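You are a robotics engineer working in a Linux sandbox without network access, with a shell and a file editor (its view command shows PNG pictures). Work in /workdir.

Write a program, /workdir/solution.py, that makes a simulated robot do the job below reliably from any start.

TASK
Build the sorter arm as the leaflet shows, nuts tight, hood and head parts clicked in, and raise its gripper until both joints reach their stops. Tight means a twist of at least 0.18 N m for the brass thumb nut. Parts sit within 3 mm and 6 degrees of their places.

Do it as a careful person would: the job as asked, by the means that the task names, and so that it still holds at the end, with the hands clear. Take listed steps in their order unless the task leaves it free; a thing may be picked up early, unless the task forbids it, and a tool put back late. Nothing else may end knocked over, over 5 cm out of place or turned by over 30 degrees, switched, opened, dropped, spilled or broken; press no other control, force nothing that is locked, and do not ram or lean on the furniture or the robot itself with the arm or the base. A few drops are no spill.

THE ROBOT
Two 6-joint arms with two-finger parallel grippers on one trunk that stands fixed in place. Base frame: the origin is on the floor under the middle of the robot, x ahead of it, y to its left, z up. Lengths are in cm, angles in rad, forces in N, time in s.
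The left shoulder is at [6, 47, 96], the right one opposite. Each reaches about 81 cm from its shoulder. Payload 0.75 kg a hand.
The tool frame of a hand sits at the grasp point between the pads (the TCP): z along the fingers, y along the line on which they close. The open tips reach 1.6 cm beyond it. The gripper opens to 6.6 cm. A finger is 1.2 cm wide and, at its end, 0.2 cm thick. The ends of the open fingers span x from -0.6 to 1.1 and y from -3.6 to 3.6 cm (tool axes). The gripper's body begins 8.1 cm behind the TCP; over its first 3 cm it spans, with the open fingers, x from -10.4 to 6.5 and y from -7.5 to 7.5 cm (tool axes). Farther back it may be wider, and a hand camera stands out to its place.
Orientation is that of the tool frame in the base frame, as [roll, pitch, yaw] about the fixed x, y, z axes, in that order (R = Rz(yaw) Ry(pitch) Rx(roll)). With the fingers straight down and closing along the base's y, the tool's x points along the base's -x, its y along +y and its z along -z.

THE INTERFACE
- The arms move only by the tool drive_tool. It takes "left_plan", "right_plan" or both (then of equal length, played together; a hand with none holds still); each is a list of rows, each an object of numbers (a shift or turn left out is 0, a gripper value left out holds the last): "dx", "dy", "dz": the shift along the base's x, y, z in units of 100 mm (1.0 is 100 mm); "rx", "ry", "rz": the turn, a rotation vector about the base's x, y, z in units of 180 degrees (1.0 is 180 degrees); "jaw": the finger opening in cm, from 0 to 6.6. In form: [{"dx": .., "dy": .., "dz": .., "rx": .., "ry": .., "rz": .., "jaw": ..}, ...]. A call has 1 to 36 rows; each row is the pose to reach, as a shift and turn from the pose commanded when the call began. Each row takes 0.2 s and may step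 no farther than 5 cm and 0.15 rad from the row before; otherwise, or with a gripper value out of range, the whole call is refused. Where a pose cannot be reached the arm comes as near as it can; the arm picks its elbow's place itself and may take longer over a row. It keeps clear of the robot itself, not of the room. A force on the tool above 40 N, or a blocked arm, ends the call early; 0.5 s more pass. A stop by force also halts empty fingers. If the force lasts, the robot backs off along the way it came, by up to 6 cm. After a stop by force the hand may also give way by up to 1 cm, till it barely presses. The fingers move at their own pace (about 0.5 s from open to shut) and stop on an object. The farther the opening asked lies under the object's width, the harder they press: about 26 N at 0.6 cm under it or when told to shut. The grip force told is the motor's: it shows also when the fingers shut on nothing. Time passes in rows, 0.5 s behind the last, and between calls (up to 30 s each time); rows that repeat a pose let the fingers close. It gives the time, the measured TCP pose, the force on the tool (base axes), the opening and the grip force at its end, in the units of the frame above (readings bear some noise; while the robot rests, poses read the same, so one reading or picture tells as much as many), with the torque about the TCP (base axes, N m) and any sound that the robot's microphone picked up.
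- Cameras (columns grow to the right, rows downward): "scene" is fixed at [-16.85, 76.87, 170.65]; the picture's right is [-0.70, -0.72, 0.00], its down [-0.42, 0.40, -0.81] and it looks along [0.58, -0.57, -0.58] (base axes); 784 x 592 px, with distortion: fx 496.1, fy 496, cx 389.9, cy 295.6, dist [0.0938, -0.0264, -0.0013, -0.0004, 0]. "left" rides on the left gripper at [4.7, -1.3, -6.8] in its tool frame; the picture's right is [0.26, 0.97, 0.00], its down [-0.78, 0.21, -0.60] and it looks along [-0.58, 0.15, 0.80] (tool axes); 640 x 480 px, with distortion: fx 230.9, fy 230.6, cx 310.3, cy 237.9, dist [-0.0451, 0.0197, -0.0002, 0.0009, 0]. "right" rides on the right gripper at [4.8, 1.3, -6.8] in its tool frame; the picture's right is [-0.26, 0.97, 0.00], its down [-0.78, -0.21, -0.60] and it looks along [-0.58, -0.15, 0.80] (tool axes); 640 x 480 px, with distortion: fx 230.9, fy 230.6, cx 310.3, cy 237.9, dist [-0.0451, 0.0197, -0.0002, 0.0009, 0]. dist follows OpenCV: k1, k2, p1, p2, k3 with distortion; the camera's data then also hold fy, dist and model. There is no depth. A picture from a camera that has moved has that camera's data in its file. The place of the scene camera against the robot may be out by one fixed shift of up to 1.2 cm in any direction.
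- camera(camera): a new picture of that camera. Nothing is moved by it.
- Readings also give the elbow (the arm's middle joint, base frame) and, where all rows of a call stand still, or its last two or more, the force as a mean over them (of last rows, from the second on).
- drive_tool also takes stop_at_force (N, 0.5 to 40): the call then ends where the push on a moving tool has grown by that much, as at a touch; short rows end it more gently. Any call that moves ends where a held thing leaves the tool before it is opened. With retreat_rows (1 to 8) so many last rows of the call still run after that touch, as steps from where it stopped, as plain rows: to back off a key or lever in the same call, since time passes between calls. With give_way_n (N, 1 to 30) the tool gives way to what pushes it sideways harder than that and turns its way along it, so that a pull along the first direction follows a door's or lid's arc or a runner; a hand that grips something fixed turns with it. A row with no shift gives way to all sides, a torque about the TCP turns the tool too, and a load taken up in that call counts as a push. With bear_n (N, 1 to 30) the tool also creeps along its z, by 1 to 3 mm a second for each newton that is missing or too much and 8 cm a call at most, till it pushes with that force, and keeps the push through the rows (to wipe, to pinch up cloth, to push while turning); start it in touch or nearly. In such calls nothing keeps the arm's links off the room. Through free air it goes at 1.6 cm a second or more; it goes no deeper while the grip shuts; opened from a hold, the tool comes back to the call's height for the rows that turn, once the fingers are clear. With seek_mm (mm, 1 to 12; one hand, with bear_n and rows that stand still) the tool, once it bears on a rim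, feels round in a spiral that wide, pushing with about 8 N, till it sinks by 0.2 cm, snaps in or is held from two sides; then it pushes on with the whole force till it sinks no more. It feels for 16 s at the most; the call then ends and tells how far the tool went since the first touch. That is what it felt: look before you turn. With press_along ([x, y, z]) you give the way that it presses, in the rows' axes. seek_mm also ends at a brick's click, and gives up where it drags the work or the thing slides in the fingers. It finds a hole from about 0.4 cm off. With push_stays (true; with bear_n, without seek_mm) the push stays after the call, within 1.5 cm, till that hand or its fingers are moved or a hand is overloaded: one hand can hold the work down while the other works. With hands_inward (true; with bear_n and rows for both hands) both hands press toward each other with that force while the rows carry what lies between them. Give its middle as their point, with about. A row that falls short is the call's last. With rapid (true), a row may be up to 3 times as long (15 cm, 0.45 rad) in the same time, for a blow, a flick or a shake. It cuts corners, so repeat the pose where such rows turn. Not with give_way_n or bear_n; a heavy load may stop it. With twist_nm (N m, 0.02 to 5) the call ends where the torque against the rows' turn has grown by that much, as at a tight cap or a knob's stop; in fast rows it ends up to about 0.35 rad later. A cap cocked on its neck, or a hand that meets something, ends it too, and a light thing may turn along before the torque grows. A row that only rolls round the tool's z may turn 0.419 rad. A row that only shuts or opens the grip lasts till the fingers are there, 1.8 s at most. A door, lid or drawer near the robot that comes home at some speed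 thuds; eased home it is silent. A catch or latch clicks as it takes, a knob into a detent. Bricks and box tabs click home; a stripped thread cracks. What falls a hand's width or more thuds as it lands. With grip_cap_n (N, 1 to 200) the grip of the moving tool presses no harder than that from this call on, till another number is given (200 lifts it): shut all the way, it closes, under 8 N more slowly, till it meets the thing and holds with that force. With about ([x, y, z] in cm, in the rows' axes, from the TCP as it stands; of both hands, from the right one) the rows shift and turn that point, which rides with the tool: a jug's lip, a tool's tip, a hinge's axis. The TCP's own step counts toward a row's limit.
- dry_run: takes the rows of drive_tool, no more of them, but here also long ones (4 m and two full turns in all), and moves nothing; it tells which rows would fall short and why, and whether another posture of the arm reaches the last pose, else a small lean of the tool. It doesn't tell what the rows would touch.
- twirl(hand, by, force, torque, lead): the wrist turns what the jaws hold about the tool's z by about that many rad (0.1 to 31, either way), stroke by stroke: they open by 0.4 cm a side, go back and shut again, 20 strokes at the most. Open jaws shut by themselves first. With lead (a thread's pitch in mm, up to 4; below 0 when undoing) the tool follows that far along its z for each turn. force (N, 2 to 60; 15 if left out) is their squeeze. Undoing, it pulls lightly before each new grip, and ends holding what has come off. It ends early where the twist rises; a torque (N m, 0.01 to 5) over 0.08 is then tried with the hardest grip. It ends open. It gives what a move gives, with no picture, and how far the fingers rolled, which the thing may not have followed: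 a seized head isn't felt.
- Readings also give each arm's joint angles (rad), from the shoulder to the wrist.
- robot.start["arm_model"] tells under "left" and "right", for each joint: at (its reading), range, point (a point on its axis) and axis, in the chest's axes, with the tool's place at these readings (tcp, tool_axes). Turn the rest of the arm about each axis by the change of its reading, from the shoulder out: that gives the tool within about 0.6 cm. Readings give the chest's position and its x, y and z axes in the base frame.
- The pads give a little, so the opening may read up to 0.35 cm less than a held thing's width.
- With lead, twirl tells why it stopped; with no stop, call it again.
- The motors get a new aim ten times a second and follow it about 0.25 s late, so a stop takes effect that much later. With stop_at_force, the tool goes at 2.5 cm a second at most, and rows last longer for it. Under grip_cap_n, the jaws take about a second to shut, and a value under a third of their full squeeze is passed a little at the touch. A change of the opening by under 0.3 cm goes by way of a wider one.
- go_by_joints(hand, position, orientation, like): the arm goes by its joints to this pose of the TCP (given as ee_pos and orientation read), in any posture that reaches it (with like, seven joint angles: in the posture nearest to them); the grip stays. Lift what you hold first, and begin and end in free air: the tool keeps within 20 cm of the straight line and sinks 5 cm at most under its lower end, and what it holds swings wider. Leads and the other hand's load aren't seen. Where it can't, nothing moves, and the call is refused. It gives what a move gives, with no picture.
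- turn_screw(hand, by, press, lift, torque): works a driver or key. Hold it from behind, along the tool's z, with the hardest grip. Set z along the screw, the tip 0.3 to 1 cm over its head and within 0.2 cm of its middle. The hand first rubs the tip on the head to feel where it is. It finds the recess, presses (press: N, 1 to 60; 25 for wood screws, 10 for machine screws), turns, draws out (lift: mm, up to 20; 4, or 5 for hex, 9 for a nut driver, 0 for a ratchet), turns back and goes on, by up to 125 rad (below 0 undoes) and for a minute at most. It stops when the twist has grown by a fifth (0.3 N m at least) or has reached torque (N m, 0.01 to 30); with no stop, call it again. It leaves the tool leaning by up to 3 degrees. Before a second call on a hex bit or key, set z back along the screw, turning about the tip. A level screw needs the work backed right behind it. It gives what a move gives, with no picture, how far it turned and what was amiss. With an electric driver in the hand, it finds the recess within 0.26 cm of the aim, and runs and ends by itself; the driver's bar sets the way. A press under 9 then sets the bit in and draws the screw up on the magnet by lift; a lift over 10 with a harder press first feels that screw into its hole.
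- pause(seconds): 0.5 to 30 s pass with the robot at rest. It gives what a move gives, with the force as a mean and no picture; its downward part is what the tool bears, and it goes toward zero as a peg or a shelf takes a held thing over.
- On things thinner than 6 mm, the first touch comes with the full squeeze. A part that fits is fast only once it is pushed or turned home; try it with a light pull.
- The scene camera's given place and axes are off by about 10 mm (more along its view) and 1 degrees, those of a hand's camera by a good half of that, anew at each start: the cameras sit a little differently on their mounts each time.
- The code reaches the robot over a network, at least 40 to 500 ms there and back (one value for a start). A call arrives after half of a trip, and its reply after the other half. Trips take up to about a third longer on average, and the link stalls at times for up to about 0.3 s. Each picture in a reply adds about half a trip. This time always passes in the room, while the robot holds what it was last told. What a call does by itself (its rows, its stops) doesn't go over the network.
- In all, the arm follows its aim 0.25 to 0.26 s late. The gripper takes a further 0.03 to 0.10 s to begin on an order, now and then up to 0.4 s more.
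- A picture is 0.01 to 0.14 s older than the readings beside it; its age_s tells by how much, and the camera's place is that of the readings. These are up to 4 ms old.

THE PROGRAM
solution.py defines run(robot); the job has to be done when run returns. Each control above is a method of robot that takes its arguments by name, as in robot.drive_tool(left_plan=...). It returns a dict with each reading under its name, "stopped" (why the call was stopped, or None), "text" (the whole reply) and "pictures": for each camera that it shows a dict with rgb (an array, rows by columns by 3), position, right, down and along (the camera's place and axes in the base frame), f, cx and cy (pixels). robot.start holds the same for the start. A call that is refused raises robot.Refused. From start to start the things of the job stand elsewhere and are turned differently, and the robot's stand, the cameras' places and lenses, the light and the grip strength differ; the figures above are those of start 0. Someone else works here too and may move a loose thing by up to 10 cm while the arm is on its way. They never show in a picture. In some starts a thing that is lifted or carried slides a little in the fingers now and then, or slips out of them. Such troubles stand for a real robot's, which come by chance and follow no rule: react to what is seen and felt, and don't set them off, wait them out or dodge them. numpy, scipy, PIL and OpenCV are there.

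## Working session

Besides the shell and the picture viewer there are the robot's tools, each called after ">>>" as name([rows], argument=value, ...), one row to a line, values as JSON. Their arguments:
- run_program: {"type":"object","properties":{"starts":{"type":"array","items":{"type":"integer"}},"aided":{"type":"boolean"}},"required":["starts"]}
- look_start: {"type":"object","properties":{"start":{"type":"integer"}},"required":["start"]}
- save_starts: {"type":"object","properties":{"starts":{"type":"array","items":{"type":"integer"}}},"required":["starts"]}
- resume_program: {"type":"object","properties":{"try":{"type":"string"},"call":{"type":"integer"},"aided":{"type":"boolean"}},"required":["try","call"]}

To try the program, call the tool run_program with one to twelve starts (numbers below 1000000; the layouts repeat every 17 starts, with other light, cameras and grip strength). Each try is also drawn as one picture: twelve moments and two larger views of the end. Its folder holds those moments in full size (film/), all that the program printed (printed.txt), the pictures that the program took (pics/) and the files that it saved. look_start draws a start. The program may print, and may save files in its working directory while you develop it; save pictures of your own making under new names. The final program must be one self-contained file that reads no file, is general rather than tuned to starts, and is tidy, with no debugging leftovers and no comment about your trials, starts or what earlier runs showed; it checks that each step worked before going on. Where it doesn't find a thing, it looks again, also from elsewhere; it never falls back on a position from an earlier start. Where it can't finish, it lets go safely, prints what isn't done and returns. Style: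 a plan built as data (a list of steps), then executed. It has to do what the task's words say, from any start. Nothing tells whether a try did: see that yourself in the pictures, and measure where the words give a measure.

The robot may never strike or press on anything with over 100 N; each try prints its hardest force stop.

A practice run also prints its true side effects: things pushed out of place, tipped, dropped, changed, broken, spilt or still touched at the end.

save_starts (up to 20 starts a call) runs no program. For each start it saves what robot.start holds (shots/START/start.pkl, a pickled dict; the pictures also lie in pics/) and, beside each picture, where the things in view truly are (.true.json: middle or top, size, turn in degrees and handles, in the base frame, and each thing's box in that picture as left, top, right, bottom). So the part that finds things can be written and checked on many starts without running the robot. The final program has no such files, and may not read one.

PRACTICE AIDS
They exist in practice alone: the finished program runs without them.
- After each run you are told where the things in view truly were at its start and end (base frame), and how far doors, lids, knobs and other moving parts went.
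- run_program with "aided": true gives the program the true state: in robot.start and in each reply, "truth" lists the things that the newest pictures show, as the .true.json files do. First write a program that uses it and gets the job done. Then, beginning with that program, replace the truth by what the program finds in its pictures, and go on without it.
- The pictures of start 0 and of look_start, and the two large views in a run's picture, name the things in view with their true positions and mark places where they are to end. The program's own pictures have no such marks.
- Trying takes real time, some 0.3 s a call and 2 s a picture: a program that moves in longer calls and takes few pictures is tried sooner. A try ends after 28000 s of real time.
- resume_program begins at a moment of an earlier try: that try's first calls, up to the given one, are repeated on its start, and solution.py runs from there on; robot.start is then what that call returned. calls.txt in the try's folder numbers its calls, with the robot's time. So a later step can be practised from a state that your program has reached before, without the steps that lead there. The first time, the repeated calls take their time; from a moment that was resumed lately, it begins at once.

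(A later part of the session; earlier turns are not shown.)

```bash
cd /workdir; cat src/g_plan.py
```

```text
# ---------------------------------------------------------------- choosing grasps and ways

BACKDROP = Solid([slab(PLAIN, [(18, 0), (40, 0), (40, 28), (35, 28)], 1, (-24, 24))])
MAST = Solid([peg(PLAIN, 0, 0, (60, 200), 10, 8)])
HOVER, PICK_HOVER, FREE, RELAY_COST = 1.5, 4.0, 2.0, 3.0
STROKE, NUT_OPEN, NUT_HOLD = 2.2, 3.5, np.array([0, 0, 1.2])
HOOK_SPOT, HOOK_CLEAR, HOOK_BEARING, BACKED_OFF = np.array([15.9, ARM_Y, HEAD_TOP - 0.4]), 0.9, 0.15, pose((0, 0, -8))
RESTS = [seat.place[:2] for seat in (BOARD_PINS, BATTERY_BAY, CRADLES[1], *STRAP_POSTS)] + [
    (x, y) for x in (2, 5, 8, 16) for y in (5.2, 6.6)]


@dataclass(frozen=True, eq=False)
class Grasp:
    """The tool's pose in the part's frame."""
    tool: np.ndarray
    width: float
    play: float
    lean: int
    cost: float

    @property
    def wide(self):
        return min(self.width + 1.3, WIDE_OPEN)

    @property
    def loose(self):
        return min(self.width + 0.6, WIDE_OPEN)


@functools.lru_cache(maxsize=None)
def grasps_of(kind):
    """Each grip with the hand leaning about its closing line. A lean with the camera on top gives the better view."""
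    grasps = []
    for grip in kind.grips:
        leans = [lean for lean in (0, 3, 6, 10, 15, 20, 25, 30, 35, 40, 45) if lean <= grip.lean]
        for yaw, flip, spot, lean in itertools.product(grip.yaws, (-90, 90), grip.spots, leans + [-a for a in leans[1:]]):
            axes = rot_z((yaw + flip) * DEG) @ DOWN @ rot_y(lean * DEG)
            tip = spot + 0.3 * axes[:, 2] * (1, 1, 0) + UP * abs(axes[2, 0]) * (0.6 if lean > 0 else 1.0)
            cost = grip.cost + 0.1 * grip.spots.index(spot) + abs(lean) / (60 if lean > 0 else 30) + (lean / 45) ** 2
            grasps.append(Grasp(pose(tip - TIP * axes[:, 2], axes), grip.width, grip.play, lean, cost))
    return sorted(grasps, key=lambda grasp: grasp.cost)


class Room:
    """The obstacles, apart from one part that is being handled. The margins kept from them may be eased."""

    def __init__(self, bench, but=None, ease=0.0):
        self.desk, self.ease = bench.desk, ease
        self.things = [bench.base, Thing(BACKDROP, pose(bench.base.frame[:3, 3])), Thing(MAST, pose()),
                       *(part for part in bench.parts if part is not but)]

    def finger_room(self, tool, gap):
        return clearance(padded_fingers(gap), tool, self.things)

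    def body_room(self, arm, angles):
        tool, joints = arm.tool_at(angles), arm.chain.links(angles)[1]
        forearm = np.linspace(joints[2], joints[3], 16)
        return min(clearance(HAND_BODY, tool, self.things), apply(tool, HAND_BODY.corners)[:, 2].min() - self.desk - 2,
                   *(thing.solid.distance(apply(inv(thing.frame), forearm), 7).min() - 4 for thing in self.things))

    def cost(self, arm, tool, gap, rise, finger_margin):
        """How awkward it is to come down on that pose from rise above it (infinite: it can't be done)."""
        tools = [raised(tool, height) for height in (0, rise / 2, rise)]
        postures = [arm.angles_for(each) for each in tools]
        if any(angles is None for angles in postures):
            return math.inf
        body = finger = math.inf
        for each, angles in zip(tools, postures):
            body = min(body, self.body_room(arm, angles) + self.ease)
            finger = min(finger, self.finger_room(each, gap) + self.ease) if body > 0.4 else 0
            if body < 0.4 or finger < finger_margin:
                return math.inf
        for share in (0.12, 0.25, 0.37, 0.75):
            if finger_margin <= finger < 0.8:
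                finger = min(finger, self.finger_room(raised(tool, share * rise), gap) + self.ease)
        if finger < finger_margin:
            return math.inf
        limits = np.minimum(postures[0] - JOINT_LOW, JOINT_HIGH - postures[0])[2:].min()
        stretch = max(map(arm.chain.stretch, tools))
        return float(2 * ramp(body, 1.6, 0.4) + ramp(finger, finger_margin + 0.3, finger_margin)
                     + ramp(stretch, 57.5, 60.2) + 1.5 * ramp(stretch, 59.6, 60.2) + 2 * ramp(limits, 0.25, 0))

    def spare(self, arm, angles):
        """The clearance of the hand and of what it holds."""
        tool = arm.tool_at(angles)
        spare = min(self.body_room(arm, angles) + 0.5, self.finger_room(tool, round(arm.gap, 1)), apply(tool, (0, 0, TIP))[2] - self.desk - 1)
        if arm.held:
            frame = tool @ arm.in_hand
            lowest = apply(frame, arm.held.solid.corners)[:, 2].min()
            spare = min(spare, clearance(arm.held.solid, frame, self.things), lowest - self.desk - 1)
        return spare

    def way_out(self, arm, start):
        """Joint angles along the straight line on which the hand gets clear soonest."""
        tool, first, ways = arm.tool_at(start), self.spare(arm, start), []
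        for slope, heading in [(0, 0), *itertools.product((0.3, 0.9), np.arange(0, 360, 45) * DEG)]:
            path, spares = [start], [first]
            while len(path) < 8 and spares[-1] < FREE:
                angles = arm.angles_for(shifted(tool, 1.2 * len(path) * unit(rot_z(heading) @ (slope, 0, 1))))
                if angles is None:
                    break
                path.append(angles)
                spares.append(min(self.spare(arm, angles), FREE))
            ways.append((sum(FREE - spare for spare in spares) + (9 - len(path)) * (FREE - spares[-1])
                         + 10 * (first - min(spares)) + slope, path))
            if not slope and spares[-1] >= FREE and len(path) < 4:
                break
        return min(ways, key=lambda way: way[0])[1]

    def way_is_free(self, arm, path, margin):
        ends = [(arm.tool_at(end)[:3, 3], self.spare(arm, end)) for end in (path[0], path[-1])]
        for first, second in zip(path, path[1:]):
            step = difference(arm.tool_at(second), arm.tool_at(first))
            count = int((norm(step[:3]) + 15 * np.abs(second - first).max()) / 2.5) + 1
            for angles in np.linspace(first, second, count + 1)[1:]:
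                place = arm.tool_at(angles)[:3, 3]
                if self.spare(arm, angles) < min(margin, *(spare - 0.2 + 0.1 * norm(place - end) for end, spare in ends)):
                    return False
        return True

    def detour(self, arm, start, goal):
        """Grows a tree of free moves from either end till the two can be joined."""
        chance, trees = np.random.default_rng(0), ([[start]], [[goal]])
        for count in range(600):
            own, other = trees[count % 2], trees[1 - count % 2]
            branch = own[chance.integers(len(own) // 2, len(own))]
            via = arm.angles_for(nudged(arm.tool_at(branch[-1]), chance.normal((0, 0, 3, 0, 0, 0), (3, 3, 3, 0.12, 0.12, 0.2))))
            if via is not None and self.spare(arm, via) > 1.2 and self.way_is_free(arm, [branch[-1], via], 1.0):
                own.append(branch + [via])
                if self.way_is_free(arm, [via, other[-1][-1]], 1.0):
                    return trees[0][-1] + trees[1][-1][::-1]
        raise Trouble(f'no free way for the {arm.side} arm')

    def way(self, arm, goal):
        """Joint angles that lead to the goal: out into free air, across (higher up if need be) and in."""
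        leave, enter = self.way_out(arm, arm.aim), self.way_out(arm, goal)
        ends = leave[-1], enter[-1]
        for margin in (FREE, 1.2, 0.6):
            for height, back in ((0, 0), (8, 0), (14, 0), (8, 8), (19, 0), (14, 8), (24, 0), (24, 8), (30, 4), (30, 12)):
                vias = [arm.aloft(raised(tool, max(0.0, self.desk + height - tool[2, 3])), back) for tool in map(arm.tool_at, ends)]
                if all(via is not None for via in vias) and self.way_is_free(arm, [ends[0], *vias, ends[1]], margin):
                    return [*leave, *vias, *enter[::-1]]
        return [*leave, *self.detour(arm, *ends), *enter[::-1]]


def turns_of(kind, frame):
    """The poses in which the part is the same as in this one."""
    return [frame @ pose(axes=rot_z(2 * math.pi * k / kind.folds)) for k in range(kind.folds)]


def canted(kind, grasp, angle):
    """The part tipped across the closing line, as little raised as keeps its lowest edge on the seat."""
    frame = pose(axes=rot(np.cross(grasp.tool[:3, 1], UP) * angle * DEG))
    return raised(frame, -apply(frame, kind.solid.corners)[:, 2].min()) if angle else frame


@dataclass(frozen=True)
class Landing:
    """A way to put a part into its seat; cant is the part's pose relative to the seat as it is let go."""
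    cost: float
    arm: Arm
    grasp: Grasp
    cant: np.ndarray


def landings(bench, room, seat, arms, grasps):
    """The ways to put a part into its seat, the best first; tipped ones only where the hand has no room otherwise."""
    frame, found = bench.base.frame @ seat.frame, []
    for angles in ((0,), (4, -4), (7, -7), (10, -10)):
        for arm, grasp, angle in itertools.product(arms, grasps, angles):
            cant = canted(KINDS[seat.kind], grasp, angle)
            cost = room.cost(arm, frame @ cant @ grasp.tool, grasp.loose, seat.entry + HOVER, 0.05)
            if cost < math.inf:
                roll = arm.chain.sign * arm.angles_for(frame @ cant @ grasp.tool)[5]
                cost += (0.1 * abs(roll + STROKE) + max(roll, 0) + 0.1 * abs(grasp.lean)) * seat.threaded
                cost += bench.grudge(arm, grasp.tool[:3, 1])
                found.append(Landing(grasp.cost + cost + 0.3 * abs(angle), arm, grasp, cant))
        if any(landing.cost < 3.2 for landing in found):
            break
    return sorted(found, key=lambda landing: landing.cost)


def pick_cost(room, arm, kind, frame, grasp):
    """The cost of picking a part up with that grasp, and the part's pose to go by."""
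    options = []
    for turn in turns_of(kind, frame):
        tool = turn @ grasp.tool
        angles = arm.angles_for(tool)
        if angles is not None:
            options.append((0.15 * abs(angles[5]) + 0.5 * ramp(arm.chain.stretch(tool), 50, 60) + 5 * abs(tool[2, 1]), turn))
    best = math.inf, None
    for cost, turn in sorted(options, key=lambda option: option[0]):
        if cost < best[0]:
            best = min(best, (cost + room.cost(arm, turn @ grasp.tool, grasp.wide, PICK_HOVER, 0.15), turn), key=lambda option: option[0])
    return best


@dataclass(frozen=True)
class Leg:
    """One pick: the arm, the grasp, the part's pose to go by, and where to set it down if it is to be gripped anew."""
    cost: float
    arm: Arm
    grasp: Grasp
    frame: np.ndarray
    rest: np.ndarray = None


NO_LEG = Leg(math.inf, None, None, None)


def direct_leg(room, kind, frame, options, limit=math.inf):
    best = NO_LEG
    for landing in options:
        if landing.cost < min(best.cost, limit):
            cost, turn = pick_cost(room, landing.arm, kind, frame, landing.grasp)
            best = min(best, Leg(landing.cost + cost, landing.arm, landing.grasp, turn), key=lambda leg: leg.cost)
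    return best


def resting_poses(bench, room, kind):
    """Poses in which a part stands safely on something flat on the base, each with a cost for a narrow footing."""
    bottom = kind.solid.corners[kind.solid.corners[:, 2] < kind.solid.low[2] + 0.2]
    for (x, y), yaw in itertools.product(RESTS, np.arange(0, 360 / kind.folds, 30) * DEG):
        frame = bench.base.frame @ pose((x, y, 0), rot_z(yaw))
        things = [(thing.solid, inv(frame) @ thing.frame) for thing in room.things]
        for footing, cost in ((1.3, 0), (0.72, 3)):
            half_x, half_y = np.minimum(0.9 * bottom.max(0)[:2], (1.3, footing))
            feet = np.r_[rectangle((-half_x, half_x), (-half_y, half_y), 12), [(0, 0, 12)]]
            heights = np.array([12 - cast_all([(solid, shifted(at, -foot)) for solid, at in things], -UP[None])[0][0] for foot in feet])
            if np.isfinite(heights).all() and np.ptp(heights) < 0.05:
                frame = raised(frame, heights.min() - kind.solid.low[2])
                if clearance(kind.solid, raised(frame, 0.35), room.things) > 0.3:
                    yield cost, frame
                break


def relay_leg(bench, room, part, options):
    """The best pick from which the part can be set down on the base, to go on to its seat from there."""
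    picks = []
    for grasp, arm in itertools.product(grasps_of(part.kind), bench.arms):
        cost, turn = pick_cost(room, arm, part.kind, part.frame, grasp) if grasp.lean % 10 == 0 else (math.inf, None)
        if cost < math.inf:
            picks.append(Leg(grasp.cost + cost + bench.grudge(arm, grasp.tool[:3, 1]), arm, grasp, turn))
    picks.sort(key=lambda pick: pick.cost)
    best = NO_LEG
    for risk, rest in sorted(resting_poses(bench, room, part.kind), key=lambda each: each[0]) if picks else ():
        onward = risk + direct_leg(room, part.kind, rest, options, best.cost - risk - picks[0].cost - 0.3).cost
        for pick in picks:
            if onward + pick.cost < best.cost - 0.3:
                cost, turn = pick_cost(room, pick.arm, part.kind, rest, pick.grasp)
                best = min(best, Leg(onward + pick.cost + cost, pick.arm, pick.grasp, pick.frame, turn), key=lambda leg: leg.cost)
    return best


def plan_leg(bench, part, seat):
    room = Room(bench, part)
    options = landings(bench, room, seat, bench.arms, grasps_of(part.kind))
    leg = direct_leg(room, part.kind, part.frame, options)
    if options and leg.cost > options[0].cost + RELAY_COST:
        relay = relay_leg(bench, room, part, options)
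        if relay.cost + RELAY_COST / 2 < leg.cost:
            return replace(relay, cost=relay.cost + RELAY_COST / 2)
    return leg


def best_of(options, trouble):
    """The cheapest of (cost, ...) options, without its cost."""
    cost, *best = min(options, key=lambda option: option[0], default=(math.inf,))
    if cost == math.inf:
        raise Trouble(trouble)
    return best


def plan_press(bench, part):
    """The arm, and the pose in which its shut fingertips touch the middle of the part's top."""
    room = Room(bench, part)
    top = apply(part.frame, (0, 0, 12 - part.solid.cast(12 * UP, -UP[None])[0][0]))
    options = []
    for arm, yaw, lean in itertools.product(bench.arms, range(0, 360, 45), range(-30, 31, 10)):
        tool = pose(top, part.frame[:3, :3] @ rot_z(yaw * DEG) @ DOWN @ rot_y(lean * DEG)) @ pose((-0.6 * np.sign(lean), 0, -TIP))
        options.append((abs(lean) / 30 + room.cost(arm, tool, 0.0, 3.0, 0.1) + bench.grudge(arm, tool[:3, 1]), arm, tool))
    return best_of(options, 'no hand can press on it')


def spin_pose(seat_frame, axes, height=0.0):
    """The hand around a nut that is that high above its seat."""
    return pose(apply(seat_frame, (0, 0, 1.15 + 0.6 * height)), axes) @ pose(-NUT_HOLD)


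def plan_spin(bench, nut):
    """The arm, and its axes at the start of a stroke, to turn a nut by the last joint alone with as little lean as can be."""
    room, frame, options = Room(bench, nut), bench.base.frame @ nut.seat.frame, []
    for arm, lean in itertools.product(bench.arms, range(16)):
        inward = unit((arm.chain.shoulder - frame[:3, 3]) * (1, 1, 0))
        tool = spin_pose(frame, rot(np.cross(UP, inward) * lean * DEG) @ rot_z(math.atan2(-inward[1], -inward[0])) @ DOWN)
        angles = arm.angles_for(tool)
        if angles is not None:
            tool = tool @ pose(axes=rot_z(-STROKE - arm.chain.sign * angles[5]))
            costs = [room.cost(arm, tool @ pose(axes=rot_z(roll)), NUT_OPEN, 2.4, 0.0) for roll in np.linspace(0, 2 * STROKE, 7)]
            options.append((0.3 * lean + max(costs), arm, tool[:3, :3]))
    return best_of(options, 'no hand can turn it')


def hook(base, axes, shares, sink=HOOK_CLEAR):
    """The open hand with its lower fingertip that far under the head's plate; it has those axes while the head is down."""
    tip = np.array([0.5, -np.sign(axes[2, 1]) * WIDE_OPEN / 2, TIP])
    return base @ lifted(shares)[1] @ pose(HOOK_SPOT - sink * UP, axes) @ pose(-tip)


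def lift_path(shares, count):
    """The shares of the joints on the way to their stops: the upper arm gives way first."""
    between = np.array([1, shares[1]])
    return [*np.linspace(shares, between, count + 1), *np.linspace(between, np.ones(2), count + 1)[1:]]


def plan_lift(bench):
    """The arm, and its axes on the base, to lift the head from the front or from a side."""
    room, base, options = Room(bench), bench.base.frame, []
    for arm, swing, dip, flip in itertools.product(bench.arms, range(-90, 91, 15), (5, 10, 15), (90, -90)):
        axes = rot_z((180 + swing) * DEG) @ rot_y((90 + dip) * DEG) @ rot_z(flip * DEG)
        tools = [hook(base, axes, shares) for shares in lift_path(bench.shares, 2)]
        tools = [tools[0] @ BACKED_OFF, *tools, hook(base, axes, np.ones(2), -3), tools[-1] @ BACKED_OFF]
        postures = [arm.angles_for(tool) for tool in tools]
        if all(angles is not None for angles in postures) and np.abs(np.diff(postures, axis=0)).max() < 0.9:
            body = min(room.body_room(arm, angles) for angles in postures)
            finger = room.finger_room(tools[1], WIDE_OPEN)
            limits = min(np.minimum(angles - JOINT_LOW, JOINT_HIGH - angles).min() for angles in postures)
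            if body > 0.8 and finger > 0.3:
                cost = abs(dip - 10) / 15 + 2 * ramp(body, 2.5, 0.8) + 2 * ramp(finger, 0.7, 0.3) + 2 * ramp(limits, 0.3, 0)
                stretches = [arm.chain.stretch(tool) for tool in tools]
                cost += 1.5 * ramp(max(stretches), 45, 60) + 3 * ramp(min(stretches), 39, 30)
                options.append((cost + bench.grudge(arm, axes[:, 2]), arm, axes))
    return best_of(options, 'no hand reaches the head')
```

```bash
cd /workdir; cat src/h_skills.py
```

```text
# ---------------------------------------------------------------- skills

# Poses to look from: (ahead, aside, heading, lean), for the base from the robot and for the parts from the base.
LOOKOUTS = ((26, 20, 0, 15), (22, 10, 0, 22), (33, 28, -25, 8), (30, 14, 0, 3))
SURVEYS = (((-11, 26, 0, 12), (-1, 44, -90, 0), (-11, 47, 0, 12), (-1, 24, 90, 0)),
           ((-16, 36, 0, 15), (-3, 56, -70, 0), (-5, 32, 0, 0), (-8, 38, 70, 0)),
           ((-18, 22, 0, 10), (-8, 36, -110, 0), (-16, 58, 0, 10), (3, 46, 30, 10)))
OFFSETS = 0.04 * np.array([(x, y, 0) for x in range(-7, 8) for y in range(-7, 8)])
LIGHT_GRIP, TIGHT = 10, 0.3


def stance(arm, place, heading, lean):
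    """A pose to look from, as near to that place as the arm reaches."""
    tool = pose(place, rot_z(heading * DEG) @ rot_y(-lean * DEG) @ DOWN)
    for _ in range(60):
        if arm.angles_for(tool) is not None and arm.chain.stretch(tool) < 59:
            return tool
        tool = shifted(tool, unit((arm.chain.shoulder - tool[:3, 3]) * (1, 1, 0)))
    raise Trouble(f'the {arm.side} arm has no pose to look from')


def squared(grasp, in_hand):
    """The part's pose in the hand once the fingers have centred it and turned it square."""
    frame = pose(axes=rot(np.cross(in_hand[:3, :3] @ grasp.tool[:3, 1], (0, 1, 0)))) @ in_hand
    return shifted(frame, (0, -apply(frame, grasp.tool[:3, 3])[1], 0))


def likeliest_offset(misses):
    """Where a guide most likely lies from its expected place, if a part didn't go in at these offsets."""
    def bell(middle, spread):
        return np.exp(-0.5 * ((OFFSETS[:, :2] - middle) ** 2).sum(1) / spread ** 2)
    return OFFSETS[np.prod([bell(0, 0.15)] + [1 - 0.7 * bell(miss, 0.08) for miss in misses], axis=0).argmax()]


def sits(step, seat):
    """Whether a part with that step from its seat is in it."""
    return norm(step[:2]) < 0.3 and step[2] < 0.45 + seat.entry * seat.threaded and norm(step[3:]) < 6 * DEG


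def nearest_turn(kind, frame, like):
    return min(turns_of(kind, frame), key=lambda turn: norm(difference(turn, like)[3:]))


class Worker(Bench):
    def __init__(self, robot):
        super().__init__(robot)
        self.views, self.patience = [], 0
        self.origin = self.lost_at = self.choice = None
        self.base_known = self.base_hidden = self.pushed = False

    # -- getting about

    def move(self, arm, tool, jaw=None):
        angles = arm.angles_for(tool)
        if angles is None:
            raise Trouble(f'the {arm.side} arm does not reach')
        stopped = arm.follow(Room(self, arm.held).way(arm, angles) if self.base_known else [angles], jaw=jaw)
        if stopped:
            raise Trouble(stopped)

    def park(self, arm):
        home = stance(arm, (26, 40 * arm.sign, 106), 0, 0)
        if norm(difference(arm.tool, home)[:3]) > 6:
            self.move(arm, home)

    def travel(self, arm, tool, jaw=None):
        self.park(self.arms[arm is self.arms[0]])
        self.move(arm, tool, jaw)

    # -- finding things

    def lookout(self, arm, ahead, aside, heading, lean):
        return stance(arm, (ahead, aside * arm.sign + 3, 105), heading * arm.sign, lean)

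    def find_base(self):
        """Learns how each camera sits on its hand, and where the base stands."""
        for place in LOOKOUTS:
            for arm in self.arms:
                self.move(arm, self.lookout(arm, *place), WIDE_OPEN)
            self.views = [self.look(arm, wide=True) for arm in self.arms]
            for view in self.views:
                view.arm.mount = inv(fit_mount(view).frame)
                if self.base_known and self.sight_base(view) or self.search_base(view):
                    self.base_known = True
            if self.base_known:
                return
        raise Trouble('the base is not to be seen')

    def can_look_from(self, arm, tool):
        return Room(self, arm.held).spare(arm, arm.angles_for(tool)) > 1.5

    def find_base_again(self):
        for place, arm in itertools.product(LOOKOUTS, self.arms):
            if not arm.held and self.can_look_from(arm, self.lookout(arm, *place)):
                self.travel(arm, self.lookout(arm, *place), WIDE_OPEN)
                view = self.look(arm)
                fit = self.fit_base(view)
                if self.sight_base(view) if fit and fit.score > 0.55 else self.search_base(view):
                    return
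        raise Trouble('the base is not to be seen')

    def sweep(self, arm, places):
        """Looks over the desk on that arm's side of the base."""
        views = []
        for ahead, aside, heading, lean in places:
            x, y = self.base.frame[:2, 3]
            self.move(arm, stance(arm, (x + ahead, y + aside * arm.sign, 100), heading * arm.sign, lean), WIDE_OPEN)
            views.append(self.look(arm, wide=True))
            self.sight_base(views[-1])
        return views

    def survey(self):
        for places in SURVEYS[:2]:
            if self.missing():
                self.views += [view for arm in self.arms for view in self.sweep(arm, places)]
                self.take_stock(self.views)
                note('stock', len(self.parts), *[p.kind.name for p in self.parts if check_truth(self, p) > 1.5])  # dev

    def search_seat(self, seat):
        """Looks whether a part that was lost lies in its seat."""
        kind = KINDS[seat.kind]
        for landing in landings(self, Room(self), seat, self.arms, grasps_of(kind))[:1]:
            arm, part = landing.arm, Thing(kind.solid, self.base.frame @ seat.frame, kind)
            self.parts.append(part)
            self.travel(arm, raised(part.frame @ landing.cant @ landing.grasp.tool, seat.entry + HOVER), landing.grasp.wide)
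            view = self.look(arm)
            self.sight_base(view)
            fit = self.sight_part(view, part, 1.2)
            note(' in seat?', fit and fit.merit, self.offset_of(part, seat), true_error(self, part, seat.frame))  # dev
            if not fit or fit.merit < 0.45:
                self.parts.remove(part)
            elif sits(self.offset_of(part, seat), seat):
                self.register(part, seat)

    def search(self, seat):
        """Looks for a missing part, first where it was lost."""
        kind, lost_at, self.lost_at = KINDS[seat.kind], self.lost_at, None
        if lost_at is not None and norm((lost_at - apply(self.base.frame, seat.place))[:2]) < 6:
            self.search_seat(seat)
        arms = self.arms[::-1] if lost_at is not None and lost_at[1] < self.base.frame[1, 3] else self.arms
        views = {arm: [] for arm in arms}
        for places, arm in itertools.product(SURVEYS, arms):
            if kind in self.missing():
                self.park(self.arms[arm is self.arms[0]])
                views[arm] += self.sweep(arm, places)
                for part in [part for part in self.parts if not part.seat]:
                    if self.weigh(views[arm], part.kind, part.frame, [self.base])[0] < 0.25:
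                        self.parts.remove(part)
                self.take_stock(views[arm], 28)
                note('stock', len(self.parts), *[p.kind.name for p in self.parts if check_truth(self, p) > 1.5])  # dev
        if not self.loose(kind) and not self.part_in(seat):
            raise Trouble(f'the {kind.name} is not to be seen')

    def lose(self, part, trouble):
        self.parts.remove(part)
        self.lost_at = part.frame[:3, 3]
        self.renew_landmarks()
        raise Trouble(f'the {part.kind.name} {trouble}')

    def close_look(self, arm, part, slack):
        view = self.look(arm)
        fit = self.sight_part(view, part, slack)
        if not fit:
            self.mistakes.append((part.kind, part.frame[:3, 3]))
            self.lose(part, 'is not where it was')
        return view, fit

    # -- taking and placing

    def pick(self, part, leg):
        arm, grasp = leg.arm, leg.grasp
        part.frame, self.choice = leg.frame, (arm, grasp.tool[:3, 1])
        self.travel(arm, raised(part.frame @ grasp.tool, PICK_HOVER), grasp.wide)
        self.close_look(arm, part, 1.2)
        if tilt_of(inv(leg.frame) @ part.frame) > 10 * DEG and part.surprises < 2:
            part.surprises += 1
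            raise Trouble(f'the {part.kind.name} lies tilted')
        arm.glide(raised(part.frame @ grasp.tool, PICK_HOVER - 1.5), raised(part.frame @ grasp.tool, 1.8))
        view, fit = self.close_look(arm, part, 0.4)
        self.check_turn(view, part, fit)
        for _ in range(3):
            goal = part.frame @ grasp.tool
            arm.settle(raised(goal, 1.5), 0.12, 2)
            arm.glide(goal, free=False)
            view, fit = self.close_look(arm, part, 0.25)
            error = difference(inv(part.frame @ grasp.tool) @ arm.tool, np.eye(4))
            note(' at', fit.merit, error)  # dev
            if (np.abs(error) < (0.2, 0.3, 0.2, 0.06, 0.06, 0.08)).all():
                break
        self.check_turn(view, part, fit)
        arm.grip(0.0)
        if not -0.45 < arm.gap - grasp.width < grasp.play:
            note(' gap', arm.gap - grasp.width)  # dev
            arm.grip(grasp.wide)
            raise Trouble(f'the fingers did not close on the {part.kind.name}')
        arm.hold(part, grasp, squared(grasp, inv(arm.tool) @ part.frame))
        self.origin, self.patience = part.frame, len(self.setbacks) + 2
        arm.rise(PICK_HOVER)
        self.check_hold(arm)
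        fit = self.sight_held(self.look(arm))
        note(' held', fit.merit, fit.step, arm.gap - grasp.width)  # dev

    def check_hold(self, arm):
        part = arm.held
        if part and arm.gap < arm.grasp.width - 0.7:
            part.frame, arm.held = arm.tool @ arm.in_hand, None
            self.lose(part, 'slipped out of the fingers')

    def sight_work(self, arm, target, touching=False):
        """Looks at the base and the held part; gives the part's step from its target in the base's frame."""
        self.check_hold(arm)
        view = self.look(arm)
        base = self.fit_base(view) if touching else self.sight_base(view)
        if not (base or touching or self.base_hidden):
            self.base_hidden = True
            raise Trouble('the base is not where it was')
        held = self.sight_held(view)
        frame = view.eye @ base.frame if touching and base and base.score > 0.45 else self.base.frame
        error = difference(inv(frame) @ arm.held.frame, target)
        note('  touch' if touching else '  see', base and base.score, held.merit, error, true_error(self, arm.held, target), f'F{arm.force[2]:.0f}')  # dev
        return error

    def tool_for(self, arm, target, height=0.0):
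        return raised(self.base.frame @ target @ inv(arm.in_hand), height)

    def align(self, arm, target, height):
        for _ in range(3):
            arm.settle(self.tool_for(arm, target, height))
            before = self.tool_for(arm, target)
            self.sight_work(arm, target)
            if norm(difference(self.tool_for(arm, target), before) * (1, 1, 0.5, 6, 6, 6)) < 0.12:
                break

    def lower(self, arm, target, entry, sunk, play=0.7):
        """Brings the held part down to within play of its target and less than sunk above it, through guides that begin at entry."""
        self.travel(arm, self.tool_for(arm, target, entry + HOVER))
        self.sight_work(arm, target)
        clicks, misses = self.clicks, []
        for _ in range(7):
            aim = shifted(target, likeliest_offset(misses) * min(1.0, play / 0.4))
            self.align(arm, aim, entry + 0.6)
            arm.touch_down(self.tool_for(arm, aim, entry - 0.4), entry + 0.6)
            error = self.sight_work(arm, target, touching=True)
            if self.clicks > clicks or error[2] < sunk and norm(error[:2]) < play:
                return
            misses.append(error[:2])
            arm.relax()
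            if self.clicks > clicks:
                return
        raise Trouble(f'the {arm.held.kind.name} does not go into its place')

    def let_go(self, arm):
        arm.relax()
        arm.held.frame = arm.tool @ arm.in_hand
        arm.grip(max(arm.gap, arm.grasp.width) + 0.6)
        arm.held = None
        if arm.rise(3.0):
            arm.rise(2.0)

    def put_back(self, arm):
        """Sets the held part down where it was picked up."""
        goal = self.origin @ inv(arm.in_hand)
        self.travel(arm, raised(goal, 2.0))
        self.check_hold(arm)
        arm.touch_down(raised(goal, 0.2), 1.2)
        self.let_go(arm)

    def is_filled(self, seat):
        """Whether a part sits there, once any missing part of that kind has been looked for."""
        if not self.part_in(seat) and KINDS[seat.kind] in self.missing():
            self.search(seat)
        return self.part_in(seat) is not None

    def landings_for(self, arm, seat):
        """The ways into the seat with the part held as it is; with eased margins only if there are none without."""
        grasp = replace(arm.grasp, tool=inv(arm.in_hand))
        return next(filter(None, (landings(self, Room(self, arm.held, ease), seat, [arm], [grasp]) for ease in (0, 0.12, 0.25))), [])

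    def fetch(self, seat):
        """Gets a part for the seat into a hand that can put it there, if need be by way of a rest on the base."""
        kind = KINDS[seat.kind]
        for arm in self.arms:
            if arm.held:
                if self.landings_for(arm, seat) and len(self.setbacks) < self.patience:
                    return self.landings_for(arm, seat)[0]
                self.put_back(arm)
        parts = self.loose(kind)
        for _ in range(3):
            legs = [(plan_leg(self, part, seat), part) for part in parts]
            leg, part = best_of([(leg.cost, leg, part) for leg, part in legs], f'no hand can take the {kind.name}')
            note(seat.kind, leg.arm.side, describe(leg.grasp), leg.cost, 'relay' * (leg.rest is not None))  # dev
            self.pick(part, leg)
            if leg.rest is not None:
                self.lower(leg.arm, inv(self.base.frame) @ leg.rest, 0.5, 0.3)
                self.let_go(leg.arm)
            elif self.landings_for(leg.arm, seat):
                return self.landings_for(leg.arm, seat)[0]
            else:
                self.setbacks.append(self.choice)
                self.put_back(leg.arm)
            parts = [part]
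        raise Trouble(f'no hand can bring the {kind.name} to its place')

    def offset_of(self, part, seat):
        return difference(nearest_turn(part.kind, inv(self.base.frame) @ part.frame, seat.frame), seat.frame)

    def inspect(self, arm, part, seat):
        """Looks at a part that is on the base; gives its step from the seat, or None if it isn't seen there."""
        view = self.look(arm)
        self.sight_base(view)
        fit = self.sight_part(view, part, 0.3)
        note(' done', fit and fit.merit, self.offset_of(part, seat), true_error(self, part, seat.frame))  # dev
        return fit and self.offset_of(part, seat)

    def register(self, part, seat):
        """Notes the part as being in its seat, where its guides leave it little play."""
        play = np.array([0.1, 0.1, 0, 0, 0, 0.02])
        step = np.clip(self.offset_of(part, seat), -play, play + (0, 0, seat.entry * seat.threaded, 0, 0, 0))
        part.frame, part.seat = self.base.frame @ nudged(seat.frame, step), seat
        self.renew_landmarks()

    def put(self, seat):
        if self.is_filled(seat):
            return
        landing = self.fetch(seat)
        arm, part = landing.arm, landing.arm.held
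        mark('held')  # dev
        clicks = self.clicks + 1
        self.lower(arm, seat.frame @ landing.cant, seat.entry, seat.sunk)
        if seat.clicks and not tilt_of(landing.cant):
            self.push_home(arm, self.tool_for(arm, seat.frame), clicks)
        self.let_go(arm)
        part.frame = self.base.frame @ seat.frame
        step = self.inspect(arm, part, seat)
        if step is None:
            self.lose(part, 'is not seen in its place')
        if not sits(step, seat):
            raise Trouble(f'the {seat.kind} does not sit in its place')
        self.register(part, seat)

    # -- fastening

    def push_home(self, arm, goal, clicks):
        """Pushes on beneath the goal, ever harder, till so many parts have clicked in."""
        for depth in np.arange(0.4, 3.3, 0.4):
            if self.clicks >= clicks or arm.force[2] > 28 or arm.glide(raised(goal, -depth), pace=0.6, free=False):
                break
            note('  push', depth, arm.force, difference(arm.tool, goal))  # dev

    def click(self, seat):
        """Presses on the part, and then on those before it, till each of them has been heard to click in."""
        parts = [part for part in self.parts if part.seat and part.seat.clicks]
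        for part in sorted(parts, key=lambda part: norm(np.subtract(part.seat.place, seat.place))):
            if self.clicks < len(parts):
                arm, goal = plan_press(self, part)
                self.choice = arm, goal[:3, 1]
                note('press', part.kind.name, arm.side, tilt_of(goal @ pose(axes=DOWN)) / DEG)  # dev
                self.travel(arm, raised(goal, 2.5), 0.0)
                self.sight_base(self.look(arm))
                arm, goal = plan_press(self, part)
                arm.settle(raised(goal, 0.8), 0.15)
                self.push_home(arm, raised(goal, 0.2), self.clicks + 1)
                arm.glide(raised(goal, 2.5))
        if self.clicks < len(parts):
            raise Trouble(f'the {seat.kind} does not click in')

    def start_nut(self, seat):
        """Sets a nut on its stud and turns it, pressing lightly, till it withstands a light pull."""
        if self.is_filled(seat):
            return
        arm = self.fetch(seat).arm
        nut, top = arm.held, raised(seat.frame, seat.entry - 0.1)
        mark('held')  # dev
        self.lower(arm, top, 0.1, 0.25, 0.19)
        say(self, arm, 'on', seat)  # dev
        while arm.rolled < STROKE - 0.3 and apply(inv(self.base.frame @ seat.frame) @ arm.tool, NUT_HOLD)[2] > 0.85:
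            stopped = arm.roll(min(STROKE / 2, STROKE - arm.rolled), twist_nm=0.15)
            say(self, arm, 'first', seat)  # dev
            if stopped:
                break
        self.check_hold(arm)
        arm.hold(nut, arm.grasp, inv(arm.tool) @ self.base.frame @ top)
        self.sight_work(arm, top, touching=True)
        arm.relax()
        say(self, arm, 'relaxed', seat)  # dev
        arm.follow([arm.aloft(raised(arm.tool, 0.6))], 0.6, free=False)
        say(self, arm, 'pulled', seat)  # dev
        step = self.sight_work(arm, top, touching=True)
        if norm(step[:2]) > 0.25 or step[2] > 0.2:
            raise Trouble('the nut does not take the thread')
        self.let_go(arm)
        nut.frame = self.base.frame @ top
        self.register(nut, seat)

    def nut_height(self, arm, nut):
        step = self.inspect(arm, nut, nut.seat)
        if step is None or norm(step[:2]) > 0.5:
            self.lose(nut, 'is not seen on its stud')
        self.register(nut, nut.seat)
        return step[2]

    def tighten(self, seat):
        """Runs the nut down in strokes with a light grip, then draws it tight with a hard one."""
        self.start_nut(seat)
        nut = self.part_in(seat)
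        arm, axes = plan_spin(self, nut)
        note('spin', arm.side, tilt_of(pose(axes=axes @ DOWN)) / DEG)  # dev

        def poise():
            return spin_pose(self.base.frame @ seat.frame, axes, self.offset_of(nut, seat)[2])

        def astray():
            return norm(apply(arm.tool, NUT_HOLD) - apply(poise(), NUT_HOLD))

        self.travel(arm, raised(poise(), 2.0), NUT_OPEN)
        resists = False
        for _ in range(24):
            height = self.nut_height(arm, nut)
            if astray() > 0.2:
                arm.settle(poise(), 0.1)
                arm.relax(arm.aim)
            if resists and height < 0.2 and self.draw_tight(arm):
                arm.rise(3.0)
                return
            arm.grip(0.0, LIGHT_GRIP)
            say(self, arm, 'shut', seat)  # dev
            resists = False
            while arm.gap > 2.2 and not resists and arm.rolled < STROKE - 0.5 and astray() < 0.45:
                resists = arm.roll(min(STROKE, STROKE - arm.rolled), twist_nm=0.1) is not None or arm.twist > 0.1
                say(self, arm, 'roll', seat)  # dev
            arm.grip(NUT_OPEN)
            if astray() > 0.35:
                arm.rise(1.8)
            arm.roll(-STROKE - arm.rolled)
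        raise Trouble('the nut does not get tight')

    def draw_tight(self, arm):
        arm.grip(0.0)
        for _ in range(18):
            if arm.gap < 2.2 or arm.twist > TIGHT or arm.roll(0.03, rest=4):
                break
            note('  tight', f'{arm.angles[5]:.3f} lag {arm.angles[5] - arm.aim[5]:.3f} tw {arm.twist:.3f}', arm.gap, arm.force)  # dev
        tight = arm.gap > 2.2 and arm.twist > TIGHT
        arm.relax()
        arm.grip(NUT_OPEN)
        return tight

    # -- raising

    def push_to_stops(self, arm, axes):
        """Pushes on beyond the end of the lift till the hand gets no farther, and no harder than the base stays put."""
        normal = (self.base.frame @ lifted(1)[1])[:3, 2]
        end, stalls = hook(self.base.frame, axes, np.ones(2), HOOK_BEARING), 0
        for distance in np.arange(0.3, 2.8, 0.3):
            before = arm.tool
            stopped = arm.glide(hook(self.base.frame, axes, np.ones(2), HOOK_BEARING - distance), pace=0.6, free=False)
            gain, beyond = (normal @ difference(arm.tool, reference)[:3] for reference in (before, end))
            stalls = stalls + 1 if gain < 0.1 else 0
            self.look(arm)  # dev
            note(' over', distance, arm.force, gain, beyond, joints_now())  # dev
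            if stopped or beyond > 0.7 or beyond > -0.5 and (stalls > 2 or stalls and norm(arm.force) > 13):
                break

    def lift_arm(self):
        """Hooks a finger under the head and lifts it till the stops hold it back."""
        arm, axes = plan_lift(self)
        self.choice = arm, axes[:, 2]
        note('lift', arm.side, axes[:, 2], axes[2, 1])  # dev

        def tool(shares, sink=HOOK_CLEAR):
            return hook(self.base.frame, axes, shares, sink)

        for backing in (BACKED_OFF, pose((0, 0, -4))):
            self.travel(arm, tool(self.shares) @ backing, WIDE_OPEN)
            view = self.look(arm)
            self.sight_base(view)
            if self.sight_head(view) < 0.4 and self.pushed:
                return
        mark('side')  # dev
        arm.settle(tool(self.shares) @ backing, 0.2, 2)
        if arm.glide(tool(self.shares)):
            raise Trouble('the finger does not get under the head')
        self.look(arm)  # dev
        note(' under', arm.force, difference(arm.tool, tool(self.shares)), joints_now())  # dev
        self.pushed = not arm.glide(*(tool(shares, HOOK_BEARING) for shares in lift_path(self.shares, 8)), pace=1.0, free=False)
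        if self.pushed:
            self.push_to_stops(arm, axes)
            self.move_joints(np.ones(2))
        else:
            self.sight_head(self.look(arm))
        arm.relax()
        arm.glide(tool(self.shares), tool(self.shares) @ BACKED_OFF)
        view = self.look(arm)
        self.sight_base(view)
        if not self.pushed or self.sight_head(view) > 0.5:
            raise Trouble('the head is not seen at the top')

    # -- after trouble

    def recover(self):
        """Notes what was tried, and makes sure of what the hands hold and of where the base is."""
        if self.choice:
            self.setbacks.append(self.choice)
        self.choice = None if not any(arm.held for arm in self.arms) else self.choice
        for arm in self.arms:
            self.check_hold(arm)
        if self.base_known:
            for arm in self.arms:
                view = self.look(arm)
                fit = self.fit_base(view)
                if fit and fit.score > 0.6 and fit.found > 60 and norm(difference(view.eye @ fit.frame, self.base.frame)[:2]) < 0.5:
                    return
            self.find_base_again()

    def stand_clear(self):
        for arm in self.arms:
            if arm.held:
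                self.put_back(arm)
        for arm in self.arms:
            self.park(arm)
```

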